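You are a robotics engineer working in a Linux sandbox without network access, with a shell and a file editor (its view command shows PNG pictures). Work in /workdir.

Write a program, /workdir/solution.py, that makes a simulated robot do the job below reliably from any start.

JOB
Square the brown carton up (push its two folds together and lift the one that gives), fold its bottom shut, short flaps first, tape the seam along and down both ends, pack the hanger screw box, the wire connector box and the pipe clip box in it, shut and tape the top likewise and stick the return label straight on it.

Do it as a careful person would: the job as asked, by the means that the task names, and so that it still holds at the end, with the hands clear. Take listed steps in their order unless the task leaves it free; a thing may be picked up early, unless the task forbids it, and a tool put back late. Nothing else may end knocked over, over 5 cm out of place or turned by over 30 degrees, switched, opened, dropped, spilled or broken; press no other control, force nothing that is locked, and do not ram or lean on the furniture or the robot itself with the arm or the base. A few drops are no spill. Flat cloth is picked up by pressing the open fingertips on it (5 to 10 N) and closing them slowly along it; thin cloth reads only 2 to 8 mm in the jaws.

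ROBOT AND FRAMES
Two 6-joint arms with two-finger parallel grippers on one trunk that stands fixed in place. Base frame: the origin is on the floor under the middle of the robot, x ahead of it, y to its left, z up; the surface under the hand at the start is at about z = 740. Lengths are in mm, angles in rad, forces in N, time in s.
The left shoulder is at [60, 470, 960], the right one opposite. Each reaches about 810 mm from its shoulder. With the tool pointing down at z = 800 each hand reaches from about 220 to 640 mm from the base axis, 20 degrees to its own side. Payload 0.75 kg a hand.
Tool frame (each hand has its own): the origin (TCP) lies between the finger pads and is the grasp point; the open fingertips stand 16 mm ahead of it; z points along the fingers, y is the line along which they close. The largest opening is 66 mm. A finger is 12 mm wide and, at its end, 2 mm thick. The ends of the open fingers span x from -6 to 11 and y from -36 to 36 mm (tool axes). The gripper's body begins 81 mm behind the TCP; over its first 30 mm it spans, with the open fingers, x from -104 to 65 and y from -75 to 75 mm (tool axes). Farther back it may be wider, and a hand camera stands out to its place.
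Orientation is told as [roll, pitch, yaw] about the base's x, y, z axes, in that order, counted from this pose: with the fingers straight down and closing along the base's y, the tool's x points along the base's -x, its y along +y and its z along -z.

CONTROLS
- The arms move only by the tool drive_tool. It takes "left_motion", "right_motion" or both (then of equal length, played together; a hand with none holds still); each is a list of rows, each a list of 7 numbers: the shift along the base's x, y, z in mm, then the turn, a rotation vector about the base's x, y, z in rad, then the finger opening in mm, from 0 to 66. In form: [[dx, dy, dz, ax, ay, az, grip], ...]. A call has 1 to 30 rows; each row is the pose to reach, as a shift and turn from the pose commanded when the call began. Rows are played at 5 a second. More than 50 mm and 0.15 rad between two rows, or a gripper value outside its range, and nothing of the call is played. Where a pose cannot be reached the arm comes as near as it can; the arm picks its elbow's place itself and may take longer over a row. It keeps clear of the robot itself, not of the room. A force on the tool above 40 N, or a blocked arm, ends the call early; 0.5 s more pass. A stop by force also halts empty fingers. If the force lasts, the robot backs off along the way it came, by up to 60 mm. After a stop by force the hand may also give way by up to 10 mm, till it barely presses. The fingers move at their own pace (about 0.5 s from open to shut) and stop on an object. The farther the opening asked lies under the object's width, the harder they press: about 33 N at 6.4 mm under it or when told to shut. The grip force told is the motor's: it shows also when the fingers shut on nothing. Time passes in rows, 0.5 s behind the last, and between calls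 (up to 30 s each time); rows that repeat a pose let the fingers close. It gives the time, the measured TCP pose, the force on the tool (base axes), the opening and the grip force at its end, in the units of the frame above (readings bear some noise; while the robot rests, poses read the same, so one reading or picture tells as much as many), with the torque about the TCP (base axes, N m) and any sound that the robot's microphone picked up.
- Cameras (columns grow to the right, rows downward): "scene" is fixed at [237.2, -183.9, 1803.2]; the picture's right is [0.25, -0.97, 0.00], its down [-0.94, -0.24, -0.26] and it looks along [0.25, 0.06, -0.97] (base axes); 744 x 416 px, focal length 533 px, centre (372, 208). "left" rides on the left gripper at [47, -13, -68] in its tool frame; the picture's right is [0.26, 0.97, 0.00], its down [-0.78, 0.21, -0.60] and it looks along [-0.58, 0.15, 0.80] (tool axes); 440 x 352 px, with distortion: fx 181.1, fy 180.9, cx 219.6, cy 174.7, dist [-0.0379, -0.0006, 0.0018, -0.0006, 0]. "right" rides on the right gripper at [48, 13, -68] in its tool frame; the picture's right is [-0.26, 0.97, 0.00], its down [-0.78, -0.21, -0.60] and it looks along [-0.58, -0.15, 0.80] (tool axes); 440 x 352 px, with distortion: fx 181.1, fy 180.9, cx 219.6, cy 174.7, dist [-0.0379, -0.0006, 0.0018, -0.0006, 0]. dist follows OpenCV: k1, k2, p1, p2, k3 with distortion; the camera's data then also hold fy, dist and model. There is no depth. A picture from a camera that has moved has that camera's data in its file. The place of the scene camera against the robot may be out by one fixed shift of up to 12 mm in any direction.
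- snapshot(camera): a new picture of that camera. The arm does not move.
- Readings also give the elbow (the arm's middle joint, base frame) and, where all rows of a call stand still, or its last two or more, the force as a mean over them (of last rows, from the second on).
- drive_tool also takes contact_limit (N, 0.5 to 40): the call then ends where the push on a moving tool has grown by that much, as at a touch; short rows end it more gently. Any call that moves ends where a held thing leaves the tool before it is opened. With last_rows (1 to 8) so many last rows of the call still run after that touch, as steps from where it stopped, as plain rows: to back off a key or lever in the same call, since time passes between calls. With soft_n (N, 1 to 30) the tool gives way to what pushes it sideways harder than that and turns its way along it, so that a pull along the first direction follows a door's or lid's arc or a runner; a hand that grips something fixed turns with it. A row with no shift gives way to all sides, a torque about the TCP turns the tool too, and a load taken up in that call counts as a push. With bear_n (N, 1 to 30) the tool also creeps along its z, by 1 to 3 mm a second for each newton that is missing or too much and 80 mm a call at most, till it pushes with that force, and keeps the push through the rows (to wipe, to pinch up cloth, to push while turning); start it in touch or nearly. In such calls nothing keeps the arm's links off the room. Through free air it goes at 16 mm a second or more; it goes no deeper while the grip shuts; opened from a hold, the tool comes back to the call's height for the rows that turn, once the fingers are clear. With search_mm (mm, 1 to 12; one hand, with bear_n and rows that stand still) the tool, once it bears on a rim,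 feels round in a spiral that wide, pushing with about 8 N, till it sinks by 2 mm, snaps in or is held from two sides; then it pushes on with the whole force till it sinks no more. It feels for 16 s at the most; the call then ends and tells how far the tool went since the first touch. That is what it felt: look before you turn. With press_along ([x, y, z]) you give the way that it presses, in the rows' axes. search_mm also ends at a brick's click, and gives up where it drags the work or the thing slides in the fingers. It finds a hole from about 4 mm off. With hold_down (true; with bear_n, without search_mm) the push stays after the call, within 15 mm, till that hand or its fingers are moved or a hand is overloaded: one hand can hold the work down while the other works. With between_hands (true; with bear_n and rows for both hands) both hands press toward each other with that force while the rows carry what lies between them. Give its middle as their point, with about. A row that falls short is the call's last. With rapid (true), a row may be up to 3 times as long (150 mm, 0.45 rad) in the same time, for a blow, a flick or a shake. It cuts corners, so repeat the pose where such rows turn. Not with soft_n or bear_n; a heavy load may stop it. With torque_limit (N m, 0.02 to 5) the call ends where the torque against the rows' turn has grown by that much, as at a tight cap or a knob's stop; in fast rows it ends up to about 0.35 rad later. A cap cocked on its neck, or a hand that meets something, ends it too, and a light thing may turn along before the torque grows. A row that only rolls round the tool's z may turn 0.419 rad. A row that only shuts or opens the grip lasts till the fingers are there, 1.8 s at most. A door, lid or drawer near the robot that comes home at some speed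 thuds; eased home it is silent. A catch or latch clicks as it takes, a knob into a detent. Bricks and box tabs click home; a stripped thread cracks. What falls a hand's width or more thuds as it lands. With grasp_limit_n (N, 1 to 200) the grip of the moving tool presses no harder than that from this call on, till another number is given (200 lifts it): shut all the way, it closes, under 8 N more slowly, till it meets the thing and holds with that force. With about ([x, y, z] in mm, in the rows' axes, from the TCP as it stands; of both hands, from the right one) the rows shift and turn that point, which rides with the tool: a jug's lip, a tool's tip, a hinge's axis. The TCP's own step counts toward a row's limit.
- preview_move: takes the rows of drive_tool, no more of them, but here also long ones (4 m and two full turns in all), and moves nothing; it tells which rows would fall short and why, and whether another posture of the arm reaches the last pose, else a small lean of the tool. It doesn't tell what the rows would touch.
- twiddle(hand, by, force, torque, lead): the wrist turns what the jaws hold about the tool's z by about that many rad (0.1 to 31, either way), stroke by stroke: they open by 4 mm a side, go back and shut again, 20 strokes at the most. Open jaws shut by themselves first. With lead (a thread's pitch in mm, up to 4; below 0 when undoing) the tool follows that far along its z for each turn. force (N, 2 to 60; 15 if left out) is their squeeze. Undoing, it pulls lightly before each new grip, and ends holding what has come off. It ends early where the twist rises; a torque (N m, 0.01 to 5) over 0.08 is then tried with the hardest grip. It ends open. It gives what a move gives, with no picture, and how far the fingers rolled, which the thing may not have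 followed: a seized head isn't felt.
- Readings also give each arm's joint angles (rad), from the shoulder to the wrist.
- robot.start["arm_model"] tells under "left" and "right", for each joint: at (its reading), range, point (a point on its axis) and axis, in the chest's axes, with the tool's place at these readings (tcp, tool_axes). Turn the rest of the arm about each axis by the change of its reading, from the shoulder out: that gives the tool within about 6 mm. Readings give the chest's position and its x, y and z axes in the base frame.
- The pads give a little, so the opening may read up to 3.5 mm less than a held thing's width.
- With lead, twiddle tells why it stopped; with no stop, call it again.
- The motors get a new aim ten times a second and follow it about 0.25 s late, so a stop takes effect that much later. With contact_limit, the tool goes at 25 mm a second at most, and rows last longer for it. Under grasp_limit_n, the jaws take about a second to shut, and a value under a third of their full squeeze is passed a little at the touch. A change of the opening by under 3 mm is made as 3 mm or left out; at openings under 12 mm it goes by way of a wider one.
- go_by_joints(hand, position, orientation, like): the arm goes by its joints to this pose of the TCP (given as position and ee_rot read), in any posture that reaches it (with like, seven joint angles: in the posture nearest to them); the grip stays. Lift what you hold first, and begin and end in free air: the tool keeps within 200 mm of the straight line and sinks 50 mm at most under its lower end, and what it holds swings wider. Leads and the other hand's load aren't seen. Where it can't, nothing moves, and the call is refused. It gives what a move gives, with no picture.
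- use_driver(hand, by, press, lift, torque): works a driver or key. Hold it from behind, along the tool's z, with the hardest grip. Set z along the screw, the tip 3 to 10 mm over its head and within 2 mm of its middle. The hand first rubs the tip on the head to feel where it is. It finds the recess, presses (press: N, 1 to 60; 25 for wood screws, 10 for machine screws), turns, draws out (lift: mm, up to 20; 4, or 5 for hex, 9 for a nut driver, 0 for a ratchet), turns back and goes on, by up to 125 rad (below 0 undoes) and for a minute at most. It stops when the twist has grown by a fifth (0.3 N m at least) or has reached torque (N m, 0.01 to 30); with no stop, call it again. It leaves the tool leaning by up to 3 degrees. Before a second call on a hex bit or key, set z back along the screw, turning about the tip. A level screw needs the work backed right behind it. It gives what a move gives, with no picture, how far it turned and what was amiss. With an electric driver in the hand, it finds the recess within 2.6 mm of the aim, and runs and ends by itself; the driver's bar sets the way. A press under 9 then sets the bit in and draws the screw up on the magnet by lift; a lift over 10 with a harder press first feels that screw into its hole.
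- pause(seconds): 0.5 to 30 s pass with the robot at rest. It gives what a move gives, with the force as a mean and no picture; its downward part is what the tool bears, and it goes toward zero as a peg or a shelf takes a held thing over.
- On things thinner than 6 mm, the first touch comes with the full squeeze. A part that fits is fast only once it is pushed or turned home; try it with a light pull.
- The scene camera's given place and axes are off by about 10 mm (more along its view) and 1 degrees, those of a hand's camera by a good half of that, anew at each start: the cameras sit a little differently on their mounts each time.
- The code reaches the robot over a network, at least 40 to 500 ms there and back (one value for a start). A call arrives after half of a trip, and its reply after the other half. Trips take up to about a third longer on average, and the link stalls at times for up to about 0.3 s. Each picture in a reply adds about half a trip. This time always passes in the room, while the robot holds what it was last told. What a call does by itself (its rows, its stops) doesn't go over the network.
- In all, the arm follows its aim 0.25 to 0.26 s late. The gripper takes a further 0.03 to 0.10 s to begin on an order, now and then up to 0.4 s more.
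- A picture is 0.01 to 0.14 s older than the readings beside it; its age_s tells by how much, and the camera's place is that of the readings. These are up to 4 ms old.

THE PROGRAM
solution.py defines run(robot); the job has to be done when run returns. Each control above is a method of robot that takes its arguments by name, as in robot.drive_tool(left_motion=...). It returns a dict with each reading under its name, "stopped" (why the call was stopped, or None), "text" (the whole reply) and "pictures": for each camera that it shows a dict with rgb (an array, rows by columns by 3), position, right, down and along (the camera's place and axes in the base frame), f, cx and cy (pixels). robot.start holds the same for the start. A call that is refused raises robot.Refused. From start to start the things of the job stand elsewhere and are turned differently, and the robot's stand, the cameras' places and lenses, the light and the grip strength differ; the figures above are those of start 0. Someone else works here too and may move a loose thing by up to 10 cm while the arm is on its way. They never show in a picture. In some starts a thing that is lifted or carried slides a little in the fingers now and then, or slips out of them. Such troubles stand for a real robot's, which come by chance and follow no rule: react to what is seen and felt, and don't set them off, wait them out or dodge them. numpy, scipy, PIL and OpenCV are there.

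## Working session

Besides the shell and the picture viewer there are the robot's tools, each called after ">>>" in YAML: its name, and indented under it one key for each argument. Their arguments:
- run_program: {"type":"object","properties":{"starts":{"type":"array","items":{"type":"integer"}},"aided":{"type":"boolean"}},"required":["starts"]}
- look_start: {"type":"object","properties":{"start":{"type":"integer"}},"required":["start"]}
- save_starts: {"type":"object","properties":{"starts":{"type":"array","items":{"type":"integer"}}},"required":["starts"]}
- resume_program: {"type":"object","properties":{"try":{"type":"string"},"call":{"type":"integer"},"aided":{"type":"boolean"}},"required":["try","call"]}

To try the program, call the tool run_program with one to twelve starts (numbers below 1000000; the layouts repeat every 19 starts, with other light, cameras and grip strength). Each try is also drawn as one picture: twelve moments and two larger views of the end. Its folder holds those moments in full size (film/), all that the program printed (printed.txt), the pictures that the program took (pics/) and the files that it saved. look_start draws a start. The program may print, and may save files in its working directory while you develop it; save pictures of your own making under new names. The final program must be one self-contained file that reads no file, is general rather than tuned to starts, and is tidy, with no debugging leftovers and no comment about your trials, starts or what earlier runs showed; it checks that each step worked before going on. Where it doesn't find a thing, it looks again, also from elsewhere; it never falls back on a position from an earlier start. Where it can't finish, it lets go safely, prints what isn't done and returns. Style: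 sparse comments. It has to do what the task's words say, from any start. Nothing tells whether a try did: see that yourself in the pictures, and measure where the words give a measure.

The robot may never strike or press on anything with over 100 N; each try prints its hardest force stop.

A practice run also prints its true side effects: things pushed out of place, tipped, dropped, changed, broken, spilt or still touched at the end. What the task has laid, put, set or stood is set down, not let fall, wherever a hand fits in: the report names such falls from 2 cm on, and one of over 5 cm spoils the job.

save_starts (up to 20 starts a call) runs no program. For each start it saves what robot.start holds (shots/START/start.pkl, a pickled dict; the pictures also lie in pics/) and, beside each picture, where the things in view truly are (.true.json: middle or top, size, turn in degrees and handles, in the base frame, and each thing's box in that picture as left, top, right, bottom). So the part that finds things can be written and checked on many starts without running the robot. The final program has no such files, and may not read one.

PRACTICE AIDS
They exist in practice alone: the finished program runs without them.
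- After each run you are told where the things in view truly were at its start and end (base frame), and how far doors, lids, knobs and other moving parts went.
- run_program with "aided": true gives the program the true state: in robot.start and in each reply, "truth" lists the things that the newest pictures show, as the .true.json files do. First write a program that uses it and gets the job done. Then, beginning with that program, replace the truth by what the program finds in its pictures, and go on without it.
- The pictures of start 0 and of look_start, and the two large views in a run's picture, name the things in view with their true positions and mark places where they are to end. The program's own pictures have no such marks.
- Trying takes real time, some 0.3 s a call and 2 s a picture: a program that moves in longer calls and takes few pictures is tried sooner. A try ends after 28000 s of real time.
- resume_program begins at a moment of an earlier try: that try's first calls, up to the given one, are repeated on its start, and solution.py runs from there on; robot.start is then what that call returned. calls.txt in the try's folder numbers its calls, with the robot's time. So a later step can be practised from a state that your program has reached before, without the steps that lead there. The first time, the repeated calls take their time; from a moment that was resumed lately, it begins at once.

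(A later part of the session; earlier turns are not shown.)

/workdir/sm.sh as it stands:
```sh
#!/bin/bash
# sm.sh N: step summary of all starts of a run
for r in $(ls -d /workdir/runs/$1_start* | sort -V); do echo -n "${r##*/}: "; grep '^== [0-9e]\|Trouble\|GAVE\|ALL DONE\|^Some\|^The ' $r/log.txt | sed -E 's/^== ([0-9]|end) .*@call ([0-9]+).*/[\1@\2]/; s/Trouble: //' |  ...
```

>>> run_program:
  starts: [38,39,41,42,43,44,45,46,48,49,52,54]
  aided: true

```text
start 38: the program ran to its end; ended at 1747 s after 1006 calls; force stops 0; side effects: none; picture: runs/124_start38/film.png
truly, at the start (base frame, mm): hanger screw box middle [381.0, 138.0, 760.0], turned -74.0 degrees; brown carton inside top [468.0, -283.0, 828.0], turned -90.0 degrees; wire connector box middle [427.0, -35.0, 760.0], turned -73.0 degrees; pipe clip box middle [330.0, -58.0, 758.0], turned -64.0 degrees; return label middle [630.0, -71.0, 815.0], turned -107.0 degrees; brown carton front bottom flap middle [419.0, -283.0, 742.0], turned to 0.0 degrees (shut 90.0, open 0.0); brown carton back bottom flap middle [419.0, -453.0, 752.0], turned to 0.0 degrees (shut 90.0, open 0.0); brown carton left bottom flap middle [423.0, -248.0, 749.0], turned to 0.0 degrees (shut 90.0, open 0.0); brown carton back wall middle [513.0, -453.0, 752.0], turned to 178.0 degrees (shut 90.0, open 0.0); brown carton left wall middle [513.0, -248.0, 749.0], turned to 2.0 degrees (shut 90.0, open 0.0); label feeder middle [655.0, -78.0, 777.0], turned -107.0 degrees; brown carton left top flap middle [603.0, -248.0, 749.0], turned to 0.0 degrees (shut 90.0, open 0.0); brown carton front top flap middle [607.0, -283.0, 742.0], turned to 0.0 degrees (shut 90.0, open 0.0); brown carton back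 top flap middle [606.0, -453.0, 752.0], turned to 0.0 degrees (shut 90.0, open 0.0)
truly, at the end (base frame, mm): brown carton middle [502.0, 178.0, 792.0], turned -87.0 degrees; brown carton inside top [416.0, 173.0, 748.0], turned -87.0 degrees; return label middle [374.0, 166.0, 845.0], turned 4.0 degrees; brown carton left top flap middle [411.0, 252.0, 834.0], turned to 96.3 degrees (shut 90.0, open 0.0); brown carton left wall middle [408.0, 295.0, 792.0], turned to 90.4 degrees (shut 90.0, open 0.0); brown carton back top flap middle [372.0, 172.0, 843.0], turned to 90.2 degrees (shut 90.0, open 0.0); brown carton front top flap middle [459.0, 175.0, 843.0], turned to 90.1 degrees (shut 90.0, open 0.0); brown carton back wall middle [329.0, 169.0, 792.0], turned to 89.6 degrees (shut 90.0, open 0.0)
truly, parts that move: brown carton front bottom flap turns from 90 (shut) to 0 (open) degrees: 0 at the start, -0.2 to 90.6 on the way, 90 at the end; brown carton back bottom flap turns from 90 (shut) to 0 (open) degrees: 0 at the start, 0 to 90.7 on the way, 90 at the end; brown carton left bottom flap turns from 90 (shut) to 0 (open) degrees: 0 at the start, -0.1 to 162.7 on the way, 89.7 at the end; brown carton back wall turns from 90 (shut) to 0 (open) degrees: 178 at the start, 45 to 178 on the way, 89.6 at the end; brown carton left wall turns from 90 (shut) to 0 (open) degrees: 2 at the start, 2 to 135 on the way, 90.4 at the end; brown carton left top flap turns from 90 (shut) to 0 (open) degrees: 0 at the start, -0.1 to 162.9 on the way, 96.3 at the end; brown carton front top flap turns from 90 (shut) to 0 (open) degrees: 0 at the start, -38.5 to 90.3 on the way, 90.1 at the end; brown carton back top flap turns from 90 (shut) to 0 (open) degrees: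 0 at the start, -3.3 to 90.6 on the way, 90.2 at the end

start 39: the program ran to its end; ended at 1273 s after 730 calls; force stops 0; side effects: none; picture: runs/124_start39/film.png
truly, at the start (base frame, mm): hanger screw box middle [340.0, 88.0, 760.0], turned 122.0 degrees; brown carton inside top [413.0, -145.0, 828.0], turned -105.0 degrees; wire connector box middle [513.0, 235.0, 760.0], turned -6.0 degrees; pipe clip box middle [499.0, 111.0, 758.0], turned -128.0 degrees; return label middle [615.0, 89.0, 815.0], turned -76.0 degrees; brown carton left bottom flap middle [378.0, -99.0, 749.0], turned to 0.0 degrees (shut 90.0, open 0.0); brown carton front bottom flap middle [366.0, -132.0, 742.0], turned to 0.0 degrees (shut 90.0, open 0.0); brown carton left wall middle [465.0, -122.0, 749.0], turned to 2.0 degrees (shut 90.0, open 0.0); brown carton left top flap middle [552.0, -145.0, 749.0], turned to 0.0 degrees (shut 90.0, open 0.0); brown carton back bottom flap middle [322.0, -296.0, 752.0], turned to 0.0 degrees (shut 90.0, open 0.0); brown carton front top flap middle [547.0, -180.0, 742.0], turned to 0.0 degrees (shut 90.0, open 0.0); brown carton back wall middle [413.0, -320.0, 752.0], turned to 178.0 degrees (shut 90.0, open 0.0); brown carton back top flap middle [504.0, -344.0, 752.0], turned to 0.0 degrees (shut 90.0, open 0.0); label feeder middle [640.0, 95.0, 777.0], turned -76.0 degrees
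truly, at the end (base frame, mm): brown carton middle [472.0, -207.0, 792.0], turned -93.0 degrees; return label middle [342.0, -196.0, 845.0], turned 176.0 degrees; brown carton right top flap middle [381.0, -280.0, 839.0], turned to 90.0 degrees (shut 90.0, open 0.0); brown carton right wall middle [378.0, -323.0, 792.0], turned to 90.2 degrees (shut 90.0, open 0.0); red tape gun middle [549.0, -566.0, 769.0], turned -1.0 degrees
truly, parts that move: brown carton left bottom flap turns from 90 (shut) to 0 (open) degrees: 0 at the start, -0.1 to 162.7 on the way, 89.9 at the end; brown carton front bottom flap turns from 90 (shut) to 0 (open) degrees: 0 at the start, -0.2 to 90.7 on the way, 90 at the end; brown carton left wall turns from 90 (shut) to 0 (open) degrees: 2 at the start, 2 to 135 on the way, 90.2 at the end; brown carton left top flap turns from 90 (shut) to 0 (open) degrees: 0 at the start, -0.1 to 162.8 on the way, 96.4 at the end; brown carton back bottom flap turns from 90 (shut) to 0 (open) degrees: 0 at the start, 0 to 90.7 on the way, 90 at the end; brown carton front top flap turns from 90 (shut) to 0 (open) degrees: 0 at the start, -42.4 to 90.3 on the way, 90.1 at the end; brown carton back wall turns from 90 (shut) to 0 (open) degrees: 178 at the start, 45 to 178 on the way, 89.8 at the end; brown carton back top flap turns from 90 (shut) to 0 (open) degrees: 0 at the start, -1.7 to 90.7 on the way, 90.2 at the end

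start 41: the program ran to its end; ended at 496 s after 219 calls; force stops 0; side effects: none; picture: runs/124_start41/film.png
truly, at the start (base frame, mm): hanger screw box middle [370.0, 111.0, 760.0], turned -33.0 degrees; brown carton inside top [516.0, -328.0, 828.0], turned -84.0 degrees; wire connector box middle [438.0, -18.0, 760.0], turned 97.0 degrees; pipe clip box middle [412.0, -131.0, 758.0], turned -9.0 degrees; return label middle [615.0, -61.0, 815.0], turned -94.0 degrees; brown carton front bottom flap middle [467.0, -333.0, 742.0], turned to 0.0 degrees (shut 90.0, open 0.0); brown carton left bottom flap middle [467.0, -297.0, 749.0], turned to 0.0 degrees (shut 90.0, open 0.0); brown carton back bottom flap middle [484.0, -502.0, 752.0], turned to 0.0 degrees (shut 90.0, open 0.0); brown carton left wall middle [557.0, -288.0, 749.0], turned to 2.0 degrees (shut 90.0, open 0.0); brown carton back wall middle [578.0, -492.0, 752.0], turned to 178.0 degrees (shut 90.0, open 0.0); label feeder middle [641.0, -63.0, 777.0], turned -94.0 degrees; brown carton left top flap middle [646.0, -279.0, 749.0], turned to 0.0 degrees (shut 90.0, open 0.0); brown carton front top flap middle [654.0, -314.0, 742.0], turned to 0.0 degrees (shut 90.0, open 0.0); brown carton back top flap middle [671.0, -483.0, 752.0], turned to 0.0 degrees (shut 90.0, open 0.0)
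truly, at the end (base frame, mm): brown carton middle [255.0, -79.0, 876.0], turned -48.0 degrees; hanger screw box middle [527.0, 263.0, 760.0], turned 1.0 degrees; brown carton inside top [320.0, -22.0, 921.0], turned -48.0 degrees; wire connector box middle [405.0, 264.0, 760.0], turned -179.0 degrees; pipe clip box middle [575.0, 172.0, 758.0], turned 90.0 degrees; return label middle [615.0, -61.0, 815.0], turned -94.0 degrees; brown carton left bottom flap middle [253.0, 49.0, 966.0], turned to -0.2 degrees (shut 90.0, open 0.0)
truly, parts that move: brown carton front bottom flap turns from 90 (shut) to 0 (open) degrees: 0 at the start, 0 to 0.4 on the way, 0.2 at the end; brown carton left bottom flap turns from 90 (shut) to 0 (open) degrees: 0 at the start, -0.2 to 0 on the way, -0.2 at the end; brown carton back bottom flap turns from 90 (shut) to 0 (open) degrees: 0 at the start, 0 to 0.1 on the way, 0 at the end; brown carton left wall turns from 90 (shut) to 0 (open) degrees: 2 at the start, 2 to 134.9 on the way, 73.3 at the end; brown carton back wall turns from 90 (shut) to 0 (open) degrees: 178 at the start, 45.1 to 178 on the way, 106.7 at the end; brown carton left top flap turns from 90 (shut) to 0 (open) degrees: 0 at the start, -0.1 to 0.7 on the way, 0.7 at the end; brown carton front top flap turns from 90 (shut) to 0 (open) degrees: 0 at the start, 0 to 0.8 on the way, 0.6 at the end; brown carton back top flap turns from 90 (shut) to 0 (open) degrees: 0 at the start, 0 to 0.2 on the way, 0.2 at the end

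start 42: the program ran to its end; ended at 819 s after 422 calls; force stops 0; side effects: none; picture: runs/124_start42/film.png
truly, at the start (base frame, mm): brown carton middle [452.0, -375.0, 742.0], turned -93.0 degrees; hanger screw box middle [348.0, 64.0, 760.0], turned 90.0 degrees; brown carton inside top [408.0, -372.0, 828.0], turned -93.0 degrees; wire connector box middle [610.0, -177.0, 760.0], turned 15.0 degrees; pipe clip box middle [464.0, -52.0, 758.0], turned -113.0 degrees; return label middle [587.0, -34.0, 815.0], turned -81.0 degrees; brown carton left bottom flap middle [364.0, -335.0, 749.0], turned to 0.0 degrees (shut 90.0, open 0.0); brown carton front bottom flap middle [358.0, -369.0, 742.0], turned to 0.0 degrees (shut 90.0, open 0.0); brown carton left wall middle [454.0, -340.0, 749.0], turned to 2.0 degrees (shut 90.0, open 0.0); brown carton back bottom flap middle [348.0, -539.0, 752.0], turned to 0.0 degrees (shut 90.0, open 0.0); brown carton back wall middle [442.0, -545.0, 752.0], turned to 178.0 degrees (shut 90.0, open 0.0); brown carton left top flap middle [544.0, -345.0, 749.0], turned to 0.0 degrees (shut 90.0, open 0.0); brown carton front top flap middle [546.0, -381.0, 742.0], turned to 0.0 degrees (shut 90.0, open 0.0); brown carton back top flap middle [536.0, -550.0, 752.0], turned to 0.0 degrees (shut 90.0, open 0.0)
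truly, at the end (base frame, mm): brown carton middle [250.0, -46.0, 876.0], turned -58.0 degrees; hanger screw box middle [561.0, 151.0, 760.0], turned 90.0 degrees; brown carton inside top [323.0, 1.0, 921.0], turned -58.0 degrees; wire connector box middle [370.0, 185.0, 760.0], turned 180.0 degrees; pipe clip box middle [477.0, 186.0, 758.0], turned 1.0 degrees; return label middle [587.0, -34.0, 815.0], turned -81.0 degrees; brown carton left wall middle [259.0, 102.0, 876.0], turned to 88.5 degrees (shut 90.0, open 0.0); brown carton left bottom flap middle [282.0, 65.0, 922.0], turned to 91.9 degrees (shut 90.0, open 0.0)
truly, parts that move: brown carton left bottom flap turns from 90 (shut) to 0 (open) degrees: 0 at the start, -0.2 to 163 on the way, 91.9 at the end; brown carton front bottom flap turns from 90 (shut) to 0 (open) degrees: 0 at the start, -0.1 to 90.4 on the way, 90.3 at the end; brown carton left wall turns from 90 (shut) to 0 (open) degrees: 2 at the start, 2 to 135 on the way, 88.5 at the end; brown carton back bottom flap turns from 90 (shut) to 0 (open) degrees: 0 at the start, -0.1 to 90.4 on the way, 90.3 at the end; brown carton back wall turns from 90 (shut) to 0 (open) degrees: 178 at the start, 45 to 178 on the way, 91.5 at the end; brown carton left top flap turns from 90 (shut) to 0 (open) degrees: 0 at the start, -0.1 to 1.3 on the way, 1.3 at the end; brown carton front top flap turns from 90 (shut) to 0 (open) degrees: 0 at the start, -1.2 to 2.1 on the way, 1 at the end; brown carton back top flap turns from 90 (shut) to 0 (open) degrees: 0 at the start, -0.9 to 4.7 on the way, 1 at the end

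start 43: the program ran to its end; ended at 1427 s after 826 calls; force stops 0; side effects: none; picture: runs/124_start43/film.png
truly, at the start (base frame, mm): hanger screw box middle [398.0, 162.0, 760.0], turned 84.0 degrees; brown carton inside top [475.0, -165.0, 828.0], turned -90.0 degrees; wire connector box middle [503.0, 227.0, 760.0], turned -74.0 degrees; pipe clip box middle [512.0, 92.0, 758.0], turned 139.0 degrees; return label middle [620.0, 80.0, 815.0], turned -90.0 degrees; brown carton left bottom flap middle [430.0, -130.0, 749.0], turned to 0.0 degrees (shut 90.0, open 0.0); brown carton front bottom flap middle [426.0, -165.0, 742.0], turned to 0.0 degrees (shut 90.0, open 0.0); brown carton left wall middle [520.0, -130.0, 749.0], turned to 2.0 degrees (shut 90.0, open 0.0); brown carton back bottom flap middle [426.0, -335.0, 752.0], turned to 0.0 degrees (shut 90.0, open 0.0); brown carton back wall middle [520.0, -335.0, 752.0], turned to 178.0 degrees (shut 90.0, open 0.0); brown carton left top flap middle [610.0, -130.0, 749.0], turned to 0.0 degrees (shut 90.0, open 0.0); brown carton front top flap middle [614.0, -165.0, 742.0], turned to 0.0 degrees (shut 90.0, open 0.0); label feeder middle [646.0, 80.0, 777.0], turned -90.0 degrees; brown carton back top flap middle [614.0, -335.0, 752.0], turned to 0.0 degrees (shut 90.0, open 0.0)
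truly, at the end (base frame, mm): brown carton middle [518.0, -140.0, 792.0], turned -90.0 degrees; return label middle [388.0, -144.0, 845.0], turned 178.0 degrees; red tape gun middle [542.0, -591.0, 769.0], turned 12.0 degrees
truly, parts that move: brown carton left bottom flap turns from 90 (shut) to 0 (open) degrees: 0 at the start, -0.1 to 163 on the way, 89.7 at the end; brown carton front bottom flap turns from 90 (shut) to 0 (open) degrees: 0 at the start, -0.4 to 90.4 on the way, 90 at the end; brown carton left wall turns from 90 (shut) to 0 (open) degrees: 2 at the start, 2 to 135 on the way, 87.9 at the end; brown carton back bottom flap turns from 90 (shut) to 0 (open) degrees: 0 at the start, 0 to 90.4 on the way, 90 at the end; brown carton back wall turns from 90 (shut) to 0 (open) degrees: 178 at the start, 45 to 178 on the way, 92.1 at the end; brown carton left top flap turns from 90 (shut) to 0 (open) degrees: 0 at the start, -0.1 to 162.4 on the way, 95.8 at the end; brown carton front top flap turns from 90 (shut) to 0 (open) degrees: 0 at the start, -41.6 to 90.3 on the way, 90.1 at the end; brown carton back top flap turns from 90 (shut) to 0 (open) degrees: 0 at the start, -1.3 to 90.5 on the way, 90.2 at the end

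start 44: the program ran to its end; ended at 1586 s after 899 calls; force stops 5, the hardest at 44 N; side effects: none; picture: runs/124_start44/film.png
truly, at the start (base frame, mm): brown carton middle [380.0, -304.0, 742.0], turned -82.0 degrees; hanger screw box middle [245.0, -114.0, 760.0], turned 113.0 degrees; brown carton inside top [336.0, -310.0, 828.0], turned -82.0 degrees; wire connector box middle [346.0, -65.0, 760.0], turned -73.0 degrees; pipe clip box middle [414.0, 110.0, 758.0], turned -59.0 degrees; return label middle [526.0, -131.0, 815.0], turned -62.0 degrees; brown carton back wall middle [403.0, -472.0, 752.0], turned to 178.0 degrees (shut 90.0, open 0.0); brown carton front bottom flap middle [287.0, -316.0, 742.0], turned to 0.0 degrees (shut 90.0, open 0.0); brown carton back bottom flap middle [310.0, -484.0, 752.0], turned to 0.0 degrees (shut 90.0, open 0.0); brown carton left wall middle [376.0, -269.0, 749.0], turned to 2.0 degrees (shut 90.0, open 0.0); brown carton left bottom flap middle [287.0, -281.0, 749.0], turned to 0.0 degrees (shut 90.0, open 0.0); brown carton front top flap middle [473.0, -291.0, 742.0], turned to 0.0 degrees (shut 90.0, open 0.0); brown carton back top flap middle [496.0, -460.0, 752.0], turned to 0.0 degrees (shut 90.0, open 0.0); brown carton left top flap middle [465.0, -257.0, 749.0], turned to 0.0 degrees (shut 90.0, open 0.0); label feeder middle [548.0, -118.0, 777.0], turned -62.0 degrees; red tape gun middle [439.0, -676.0, 769.0], turned 13.0 degrees
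truly, at the end (base frame, mm): brown carton middle [446.0, 99.0, 792.0], turned -77.0 degrees; brown carton inside top [362.0, 80.0, 748.0], turned -77.0 degrees; return label middle [323.0, 69.0, 845.0], turned 11.0 degrees; red tape gun middle [443.0, -675.0, 769.0], turned 15.0 degrees; brown carton left wall middle [334.0, 200.0, 792.0], turned to 91.2 degrees (shut 90.0, open 0.0); brown carton left top flap middle [342.0, 158.0, 834.0], turned to 96.3 degrees (shut 90.0, open 0.0)
truly, parts that move: brown carton back wall turns from 90 (shut) to 0 (open) degrees: 178 at the start, 45 to 178 on the way, 88.8 at the end; brown carton front bottom flap turns from 90 (shut) to 0 (open) degrees: 0 at the start, -0.1 to 90.4 on the way, 90 at the end; brown carton back bottom flap turns from 90 (shut) to 0 (open) degrees: 0 at the start, 0 to 90.6 on the way, 90 at the end; brown carton left wall turns from 90 (shut) to 0 (open) degrees: 2 at the start, 2 to 135 on the way, 91.2 at the end; brown carton left bottom flap turns from 90 (shut) to 0 (open) degrees: 0 at the start, -0.2 to 162.6 on the way, 89.7 at the end; brown carton front top flap turns from 90 (shut) to 0 (open) degrees: 0 at the start, -42.9 to 90.3 on the way, 90.2 at the end; brown carton back top flap turns from 90 (shut) to 0 (open) degrees: 0 at the start, -1.5 to 90.5 on the way, 90.3 at the end; brown carton left top flap turns from 90 (shut) to 0 (open) degrees: 0 at the start, -1.1 to 162.9 on the way, 96.3 at the end

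start 45: the program ran to its end; ended at 1277 s after 723 calls; force stops 5, the hardest at 61 N; side effects: none; picture: runs/124_start45/film.png
truly, at the start (base frame, mm): brown carton middle [490.0, -387.0, 742.0], turned -72.0 degrees; hanger screw box middle [321.0, -33.0, 760.0], turned 163.0 degrees; brown carton inside top [448.0, -401.0, 828.0], turned -72.0 degrees; wire connector box middle [477.0, 54.0, 760.0], turned 143.0 degrees; pipe clip box middle [315.0, -216.0, 758.0], turned 151.0 degrees; return label middle [558.0, -148.0, 815.0], turned -107.0 degrees; brown carton left bottom flap middle [394.0, -382.0, 749.0], turned to 0.0 degrees (shut 90.0, open 0.0); brown carton front bottom flap middle [401.0, -416.0, 742.0], turned to 0.0 degrees (shut 90.0, open 0.0); label feeder middle [583.0, -156.0, 777.0], turned -107.0 degrees; brown carton left wall middle [479.0, -353.0, 749.0], turned to 2.0 degrees (shut 90.0, open 0.0); brown carton left top flap middle [564.0, -325.0, 749.0], turned to 0.0 degrees (shut 90.0, open 0.0); brown carton back bottom flap middle [455.0, -578.0, 752.0], turned to 0.0 degrees (shut 90.0, open 0.0); brown carton front top flap middle [579.0, -357.0, 742.0], turned to 0.0 degrees (shut 90.0, open 0.0)
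truly, at the end (base frame, mm): brown carton middle [244.0, 75.0, 876.0], turned -92.0 degrees; hanger screw box middle [364.0, 228.0, 760.0], turned -177.0 degrees; brown carton inside top [331.0, 73.0, 921.0], turned -92.0 degrees; wire connector box middle [486.0, 213.0, 760.0], turned -179.0 degrees; pipe clip box middle [589.0, 209.0, 758.0], turned -1.0 degrees; return label middle [558.0, -148.0, 815.0], turned -107.0 degrees; brown carton left wall middle [335.0, 197.0, 876.0], turned to 91.4 degrees (shut 90.0, open 0.0); brown carton left bottom flap middle [335.0, 154.0, 922.0], turned to 92.2 degrees (shut 90.0, open 0.0); brown carton left top flap middle [335.0, 196.0, 787.0], turned to 1.5 degrees (shut 90.0, open 0.0); brown carton front bottom flap middle [279.0, 74.0, 953.0], turned to 53.5 degrees (shut 90.0, open 0.0); brown carton back bottom flap middle [383.0, 76.0, 953.0], turned to 53.5 degrees (shut 90.0, open 0.0)
truly, parts that move: brown carton left bottom flap turns from 90 (shut) to 0 (open) degrees: 0 at the start, -0.1 to 162.5 on the way, 92.2 at the end; brown carton front bottom flap turns from 90 (shut) to 0 (open) degrees: 0 at the start, -0.3 to 90.4 on the way, 53.5 at the end; brown carton left wall turns from 90 (shut) to 0 (open) degrees: 2 at the start, 2 to 135 on the way, 91.4 at the end; brown carton left top flap turns from 90 (shut) to 0 (open) degrees: 0 at the start, -0.1 to 2.9 on the way, 1.5 at the end; brown carton back bottom flap turns from 90 (shut) to 0 (open) degrees: 0 at the start, 0 to 90.5 on the way, 53.5 at the end; brown carton front top flap turns from 90 (shut) to 0 (open) degrees: 0 at the start, -3.7 to 10.3 on the way, 2.2 at the end; brown carton back wall turns from 90 (shut) to 0 (open) degrees: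 178 at the start, 45 to 178 on the way, 88.6 at the end; brown carton back top flap turns from 90 (shut) to 0 (open) degrees: 0 at the start, -1.5 to 8.1 on the way, -0.5 at the end

start 46: the program ran to its end; ended at 1397 s after 687 calls; force stops 7, the hardest at 40 N; side effects: rt carton left bottom is still touched; rt carton right bottom is still touched; picture: runs/124_start46/film.png
truly, at the start (base frame, mm): brown carton middle [449.0, -309.0, 742.0], turned -79.0 degrees; hanger screw box middle [378.0, 168.0, 760.0], turned -101.0 degrees; brown carton inside top [405.0, -318.0, 828.0], turned -79.0 degrees; wire connector box middle [445.0, 16.0, 760.0], turned -90.0 degrees; pipe clip box middle [391.0, -130.0, 758.0], turned -4.0 degrees; return label middle [531.0, -9.0, 815.0], turned -96.0 degrees; label feeder middle [557.0, -11.0, 777.0], turned -96.0 degrees; brown carton left bottom flap middle [353.0, -292.0, 749.0], turned to 0.0 degrees (shut 90.0, open 0.0); brown carton front bottom flap middle [357.0, -327.0, 742.0], turned to 0.0 degrees (shut 90.0, open 0.0); brown carton left wall middle [442.0, -274.0, 749.0], turned to 2.0 degrees (shut 90.0, open 0.0); brown carton back bottom flap middle [390.0, -494.0, 752.0], turned to 0.0 degrees (shut 90.0, open 0.0); brown carton left top flap middle [530.0, -256.0, 749.0], turned to 0.0 degrees (shut 90.0, open 0.0); brown carton back wall middle [482.0, -475.0, 752.0], turned to 178.0 degrees (shut 90.0, open 0.0); brown carton front top flap middle [541.0, -290.0, 742.0], turned to 0.0 degrees (shut 90.0, open 0.0); brown carton back top flap middle [574.0, -457.0, 752.0], turned to 0.0 degrees (shut 90.0, open 0.0)
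truly, at the end (base frame, mm): hanger screw box middle [523.0, 312.0, 760.0], turned -1.0 degrees; wire connector box middle [509.0, 226.0, 760.0], turned -84.0 degrees; pipe clip box middle [402.0, 313.0, 758.0], turned 179.0 degrees; return label middle [532.0, -9.0, 815.0], turned -96.0 degrees
truly, parts that move: brown carton left bottom flap turns from 90 (shut) to 0 (open) degrees: 0 at the start, -0.1 to 136.4 on the way, 77.1 at the end; brown carton front bottom flap turns from 90 (shut) to 0 (open) degrees: 0 at the start, -2.4 to 0 on the way, -1.3 at the end; brown carton left wall turns from 90 (shut) to 0 (open) degrees: 2 at the start, 2 to 135 on the way, 87.7 at the end; brown carton back bottom flap turns from 90 (shut) to 0 (open) degrees: 0 at the start, -2 to 0.1 on the way, -0.9 at the end; brown carton left top flap turns from 90 (shut) to 0 (open) degrees: 0 at the start, -1.3 to 3.1 on the way, 0.2 at the end; brown carton back wall turns from 90 (shut) to 0 (open) degrees: 178 at the start, 45 to 178 on the way, 92.3 at the end; brown carton front top flap turns from 90 (shut) to 0 (open) degrees: 0 at the start, -0.2 to 8.5 on the way, 0.8 at the end; brown carton back top flap turns from 90 (shut) to 0 (open) degrees: 0 at the start, -0.1 to 88.7 on the way, 51.7 at the end

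start 48: the program ran to its end; ended at 1293 s after 751 calls; force stops 0; side effects: none; picture: runs/124_start48/film.png
truly, at the start (base frame, mm): hanger screw box middle [381.0, 8.0, 760.0], turned 58.0 degrees; brown carton inside top [511.0, -248.0, 828.0], turned -95.0 degrees; wire connector box middle [390.0, 151.0, 760.0], turned 118.0 degrees; pipe clip box middle [364.0, -146.0, 758.0], turned -3.0 degrees; return label middle [576.0, 27.0, 815.0], turned -110.0 degrees; brown carton back bottom flap middle [448.0, -413.0, 752.0], turned to 0.0 degrees (shut 90.0, open 0.0); brown carton back wall middle [542.0, -421.0, 752.0], turned to 178.0 degrees (shut 90.0, open 0.0); brown carton front bottom flap middle [462.0, -244.0, 742.0], turned to 0.0 degrees (shut 90.0, open 0.0); brown carton left bottom flap middle [469.0, -209.0, 749.0], turned to 0.0 degrees (shut 90.0, open 0.0); brown carton left wall middle [559.0, -217.0, 749.0], turned to 2.0 degrees (shut 90.0, open 0.0); brown carton back top flap middle [635.0, -429.0, 752.0], turned to 0.0 degrees (shut 90.0, open 0.0); brown carton front top flap middle [649.0, -259.0, 742.0], turned to 0.0 degrees (shut 90.0, open 0.0); brown carton left top flap middle [648.0, -224.0, 749.0], turned to 0.0 degrees (shut 90.0, open 0.0); red tape gun middle [512.0, -640.0, 769.0], turned 27.0 degrees; leaflet middle [859.0, -377.0, 873.0], turned -109.0 degrees; label feeder middle [600.0, 18.0, 777.0], turned -110.0 degrees
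truly, at the end (base frame, mm): brown carton middle [461.0, -156.0, 792.0], turned -92.0 degrees; return label middle [334.0, -147.0, 845.0], turned 178.0 degrees; red tape gun middle [505.0, -643.0, 769.0], turned 28.0 degrees; brown carton right wall middle [370.0, -274.0, 792.0], turned to 90.7 degrees (shut 90.0, open 0.0); brown carton right top flap middle [372.0, -231.0, 839.0], turned to 90.0 degrees (shut 90.0, open 0.0)
truly, parts that move: brown carton back bottom flap turns from 90 (shut) to 0 (open) degrees: 0 at the start, 0 to 90.7 on the way, 90 at the end; brown carton back wall turns from 90 (shut) to 0 (open) degrees: 178 at the start, 45 to 178 on the way, 89.3 at the end; brown carton front bottom flap turns from 90 (shut) to 0 (open) degrees: 0 at the start, -0.1 to 90.5 on the way, 90 at the end; brown carton left bottom flap turns from 90 (shut) to 0 (open) degrees: 0 at the start, -0.1 to 162.7 on the way, 89.8 at the end; brown carton left wall turns from 90 (shut) to 0 (open) degrees: 2 at the start, 2 to 135 on the way, 90.7 at the end; brown carton back top flap turns from 90 (shut) to 0 (open) degrees: 0 at the start, -1.9 to 90.6 on the way, 90.3 at the end; brown carton front top flap turns from 90 (shut) to 0 (open) degrees: 0 at the start, -47.8 to 90.3 on the way, 90.2 at the end; brown carton left top flap turns from 90 (shut) to 0 (open) degrees: 0 at the start, -1.9 to 163 on the way, 95.9 at the end

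start 49: the program ran to its end; ended at 1650 s after 949 calls; force stops 0; side effects: none; picture: runs/124_start49/film.png
truly, at the start (base frame, mm): brown carton middle [451.0, -205.0, 742.0], turned -83.0 degrees; hanger screw box middle [375.0, 135.0, 760.0], turned -91.0 degrees; brown carton inside top [407.0, -211.0, 828.0], turned -83.0 degrees; wire connector box middle [500.0, 114.0, 760.0], turned -157.0 degrees; pipe clip box middle [458.0, -4.0, 758.0], turned 168.0 degrees; return label middle [652.0, 81.0, 815.0], turned -107.0 degrees; brown carton left bottom flap middle [358.0, -182.0, 749.0], turned to 0.0 degrees (shut 90.0, open 0.0); brown carton front bottom flap middle [358.0, -218.0, 742.0], turned to 0.0 degrees (shut 90.0, open 0.0); brown carton left wall middle [447.0, -171.0, 749.0], turned to 2.0 degrees (shut 90.0, open 0.0); brown carton back bottom flap middle [380.0, -386.0, 752.0], turned to 0.0 degrees (shut 90.0, open 0.0); brown carton back wall middle [473.0, -374.0, 752.0], turned to 178.0 degrees (shut 90.0, open 0.0); brown carton left top flap middle [536.0, -159.0, 749.0], turned to 0.0 degrees (shut 90.0, open 0.0); brown carton front top flap middle [544.0, -193.0, 742.0], turned to 0.0 degrees (shut 90.0, open 0.0); brown carton back top flap middle [566.0, -362.0, 752.0], turned to 0.0 degrees (shut 90.0, open 0.0)
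truly, at the end (base frame, mm): brown carton middle [514.0, -99.0, 792.0], turned -90.0 degrees; return label middle [390.0, -102.0, 845.0], turned -177.0 degrees; red tape gun middle [544.0, -617.0, 769.0], turned -7.0 degrees
truly, parts that move: brown carton left bottom flap turns from 90 (shut) to 0 (open) degrees: 0 at the start, -0.1 to 163 on the way, 89.7 at the end; brown carton front bottom flap turns from 90 (shut) to 0 (open) degrees: 0 at the start, 0 to 90.4 on the way, 90 at the end; brown carton left wall turns from 90 (shut) to 0 (open) degrees: 2 at the start, 2 to 135 on the way, 88.2 at the end; brown carton back bottom flap turns from 90 (shut) to 0 (open) degrees: 0 at the start, 0 to 90.4 on the way, 90 at the end; brown carton back wall turns from 90 (shut) to 0 (open) degrees: 178 at the start, 45 to 178 on the way, 91.8 at the end; brown carton left top flap turns from 90 (shut) to 0 (open) degrees: 0 at the start, -0.1 to 162.9 on the way, 96.1 at the end; brown carton front top flap turns from 90 (shut) to 0 (open) degrees: 0 at the start, -39.6 to 90.3 on the way, 90.2 at the end; brown carton back top flap turns from 90 (shut) to 0 (open) degrees: 0 at the start, -2.7 to 90.5 on the way, 90.3 at the end

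start 52: the program ran to its end; ended at 1000 s after 533 calls; force stops 1, the hardest at 40 N; side effects: none; picture: runs/124_start52/film.png
truly, at the start (base frame, mm): brown carton middle [449.0, -262.0, 742.0], turned -104.0 degrees; hanger screw box middle [351.0, 96.0, 760.0], turned -93.0 degrees; brown carton inside top [406.0, -251.0, 828.0], turned -104.0 degrees; wire connector box middle [475.0, 209.0, 760.0], turned 83.0 degrees; pipe clip box middle [372.0, -27.0, 758.0], turned -175.0 degrees; return label middle [509.0, -2.0, 815.0], turned -59.0 degrees; brown carton left bottom flap middle [370.0, -205.0, 749.0], turned to 0.0 degrees (shut 90.0, open 0.0); brown carton front bottom flap middle [358.0, -238.0, 742.0], turned to 0.0 degrees (shut 90.0, open 0.0); brown carton left wall middle [457.0, -228.0, 749.0], turned to 2.0 degrees (shut 90.0, open 0.0); label feeder middle [531.0, 11.0, 777.0], turned -59.0 degrees; brown carton back bottom flap middle [315.0, -403.0, 752.0], turned to 0.0 degrees (shut 90.0, open 0.0); brown carton left top flap middle [545.0, -250.0, 749.0], turned to 0.0 degrees (shut 90.0, open 0.0); brown carton front top flap middle [540.0, -285.0, 742.0], turned to 0.0 degrees (shut 90.0, open 0.0); brown carton back wall middle [406.0, -426.0, 752.0], turned to 178.0 degrees (shut 90.0, open 0.0); brown carton back top flap middle [497.0, -450.0, 752.0], turned to 0.0 degrees (shut 90.0, open 0.0)
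truly, at the end (base frame, mm): brown carton middle [287.0, -163.0, 876.0], turned -84.0 degrees; hanger screw box middle [470.0, 331.0, 760.0], turned 1.0 degrees; brown carton inside top [373.0, -154.0, 921.0], turned -84.0 degrees; wire connector box middle [475.0, 209.0, 760.0], turned 83.0 degrees; pipe clip box middle [585.0, 336.0, 758.0], turned -179.0 degrees; return label middle [509.0, -2.0, 815.0], turned -59.0 degrees; brown carton right wall middle [385.0, -279.0, 876.0], turned to 88.0 degrees (shut 90.0, open 0.0); brown carton right bottom flap middle [382.0, -236.0, 920.0], turned to 93.8 degrees (shut 90.0, open 0.0); brown carton right top flap middle [385.0, -278.0, 787.0], turned to 0.9 degrees (shut 90.0, open 0.0); brown carton front bottom flap middle [330.0, -159.0, 927.0], turned to 90.3 degrees (shut 90.0, open 0.0)
truly, parts that move: brown carton left bottom flap turns from 90 (shut) to 0 (open) degrees: 0 at the start, -0.2 to 161.2 on the way, 95.3 at the end; brown carton front bottom flap turns from 90 (shut) to 0 (open) degrees: 0 at the start, 0 to 90.5 on the way, 90.3 at the end; brown carton left wall turns from 90 (shut) to 0 (open) degrees: 2 at the start, 2 to 135 on the way, 88 at the end; brown carton back bottom flap turns from 90 (shut) to 0 (open) degrees: 0 at the start, -1.6 to 90.4 on the way, 90.3 at the end; brown carton left top flap turns from 90 (shut) to 0 (open) degrees: 0 at the start, -1.9 to 0.7 on the way, -1.1 at the end; brown carton front top flap turns from 90 (shut) to 0 (open) degrees: 0 at the start, -4.7 to 4.8 on the way, 0.6 at the end; brown carton back wall turns from 90 (shut) to 0 (open) degrees: 178 at the start, 45 to 178 on the way, 92 at the end; brown carton back top flap turns from 90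 (shut) to 0 (open) degrees: 0 at the start, -2.3 to 6.7 on the way, -0.7 at the end

start 54: the program ran to its end; ended at 1377 s after 800 calls; force stops 0; side effects: none; picture: runs/124_start54/film.png
truly, at the start (base frame, mm): brown carton middle [420.0, -265.0, 742.0], turned -90.0 degrees; hanger screw box middle [275.0, -30.0, 760.0], turned 95.0 degrees; brown carton inside top [375.0, -265.0, 828.0], turned -90.0 degrees; wire connector box middle [435.0, 76.0, 760.0], turned -72.0 degrees; pipe clip box middle [405.0, -83.0, 758.0], turned -132.0 degrees; return label middle [520.0, -20.0, 815.0], turned -90.0 degrees; brown carton front bottom flap middle [326.0, -265.0, 742.0], turned to 0.0 degrees (shut 90.0, open 0.0); brown carton left bottom flap middle [330.0, -230.0, 749.0], turned to 0.0 degrees (shut 90.0, open 0.0); brown carton left wall middle [420.0, -230.0, 749.0], turned to 2.0 degrees (shut 90.0, open 0.0); label feeder middle [546.0, -20.0, 777.0], turned -90.0 degrees; brown carton back bottom flap middle [326.0, -435.0, 752.0], turned to 0.0 degrees (shut 90.0, open 0.0); brown carton back wall middle [420.0, -435.0, 752.0], turned to 178.0 degrees (shut 90.0, open 0.0); brown carton left top flap middle [510.0, -230.0, 749.0], turned to 0.0 degrees (shut 90.0, open 0.0); brown carton front top flap middle [514.0, -265.0, 742.0], turned to 0.0 degrees (shut 90.0, open 0.0); brown carton back top flap middle [514.0, -435.0, 752.0], turned to 0.0 degrees (shut 90.0, open 0.0)
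truly, at the end (base frame, mm): brown carton middle [439.0, -244.0, 792.0], turned -95.0 degrees; return label middle [311.0, -233.0, 845.0], turned 177.0 degrees; brown carton right top flap middle [345.0, -318.0, 839.0], turned to 90.0 degrees (shut 90.0, open 0.0); brown carton right wall middle [343.0, -361.0, 792.0], turned to 88.0 degrees (shut 90.0, open 0.0); red tape gun middle [445.0, -699.0, 769.0], turned 12.0 degrees; brown carton back top flap middle [309.0, -239.0, 843.0], turned to 90.3 degrees (shut 90.0, open 0.0); brown carton front top flap middle [396.0, -240.0, 843.0], turned to 90.1 degrees (shut 90.0, open 0.0)
truly, parts that move: brown carton front bottom flap turns from 90 (shut) to 0 (open) degrees: 0 at the start, 0 to 90.4 on the way, 90 at the end; brown carton left bottom flap turns from 90 (shut) to 0 (open) degrees: 0 at the start, -0.2 to 162.7 on the way, 89.8 at the end; brown carton left wall turns from 90 (shut) to 0 (open) degrees: 2 at the start, 2 to 135 on the way, 88 at the end; brown carton back bottom flap turns from 90 (shut) to 0 (open) degrees: 0 at the start, 0 to 90.4 on the way, 90 at the end; brown carton back wall turns from 90 (shut) to 0 (open) degrees: 178 at the start, 45 to 178 on the way, 92 at the end; brown carton left top flap turns from 90 (shut) to 0 (open) degrees: 0 at the start, -0.1 to 162.8 on the way, 96 at the end; brown carton front top flap turns from 90 (shut) to 0 (open) degrees: 0 at the start, -36.8 to 90.3 on the way, 90.1 at the end; brown carton back top flap turns from 90 (shut) to 0 (open) degrees: 0 at the start, -1.2 to 90.5 on the way, 90.3 at the end
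```

```bash
cd /workdir && ./sm.sh 124 2>&1 | head -200
```

```text
124_start38: [0@0] [1@99] [2@169] [3@370] [4@393] [5@415] [6@436] [7@458] [8@492] some of the seam is bare. some of the seam is bare. some of the seam is bare. [9@925] ALL DONE [end@1006] 

124_start39: [0@0] [1@65] [2@147] [3@346] [4@370] [5@392] [6@413] [7@435] [8@456] [9@651] ALL DONE [end@730] 

124_start41: [0@0] [1@113] the carton slipped from the hands. [2@177] an arm was stopped on its way. an arm was stopped on its way. an arm was stopped on its way. an arm was stopped on its way. an arm was stopped on its way. an arm was stopped on its way. GAVE UP [end@219] 

124_start42: [0@0] [1@102] the carton slipped from the hands. [2@165] the tape does not take. an arm was stopped on its way. an arm was stopped on its way. an arm was stopped on its way. an arm was stopped on its way. an arm was stopped on its way. GAVE UP [end@422] 

124_start43: [0@0] [1@68] [2@149] [3@349] [4@371] [5@393] [6@433] [7@455] [8@475] some of the seam is bare. [9@746] ALL DONE [end@826] 

124_start44: [0@0] an arm was stopped on its way. [1@121] the carton slipped from the hands. [2@213] [3@428] [4@453] [5@493] [6@532] [7@571] [8@610] [9@821] ALL DONE [end@899] 

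124_start45: [0@0] [1@108] an arm was stopped on its way. [2@238] the carton is not where it stood. the tape does not take. the tape does not take. the tape does not take. the tape does not take. the tape does not take. GAVE UP [end@723] 

124_start46: [0@0] [1@148] [2@229] the front flap would not go down. the tape does not take. the tape does not take. the tape does not take. the tape does not take. the tape does not take. GAVE UP [end@687] 

124_start48: [0@0] [1@96] [2@165] [3@364] [4@387] [5@409] [6@429] [7@456] [8@476] [9@671] ALL DONE [end@751] 

124_start49: [0@0] [1@90] [2@160] [3@378] [4@401] [5@423] [6@444] [7@466] [8@504] some of the seam is bare. some of the seam is bare. [9@866] ALL DONE [end@949] 

124_start52: [0@0] [1@73] [2@193] the tape gun slipped from the fingers. the tape gun is not to be seen. the tape gun is not to be seen. the tape gun is not to be seen. the tape gun is not to be seen. the tape gun is not to be seen. GAVE UP [end@533] 

124_start54: [0@0] [1@124] [2@194] [3@396] [4@418] [5@440] [6@480] [7@502] [8@521] [9@719] ALL DONE [end@800] 
```

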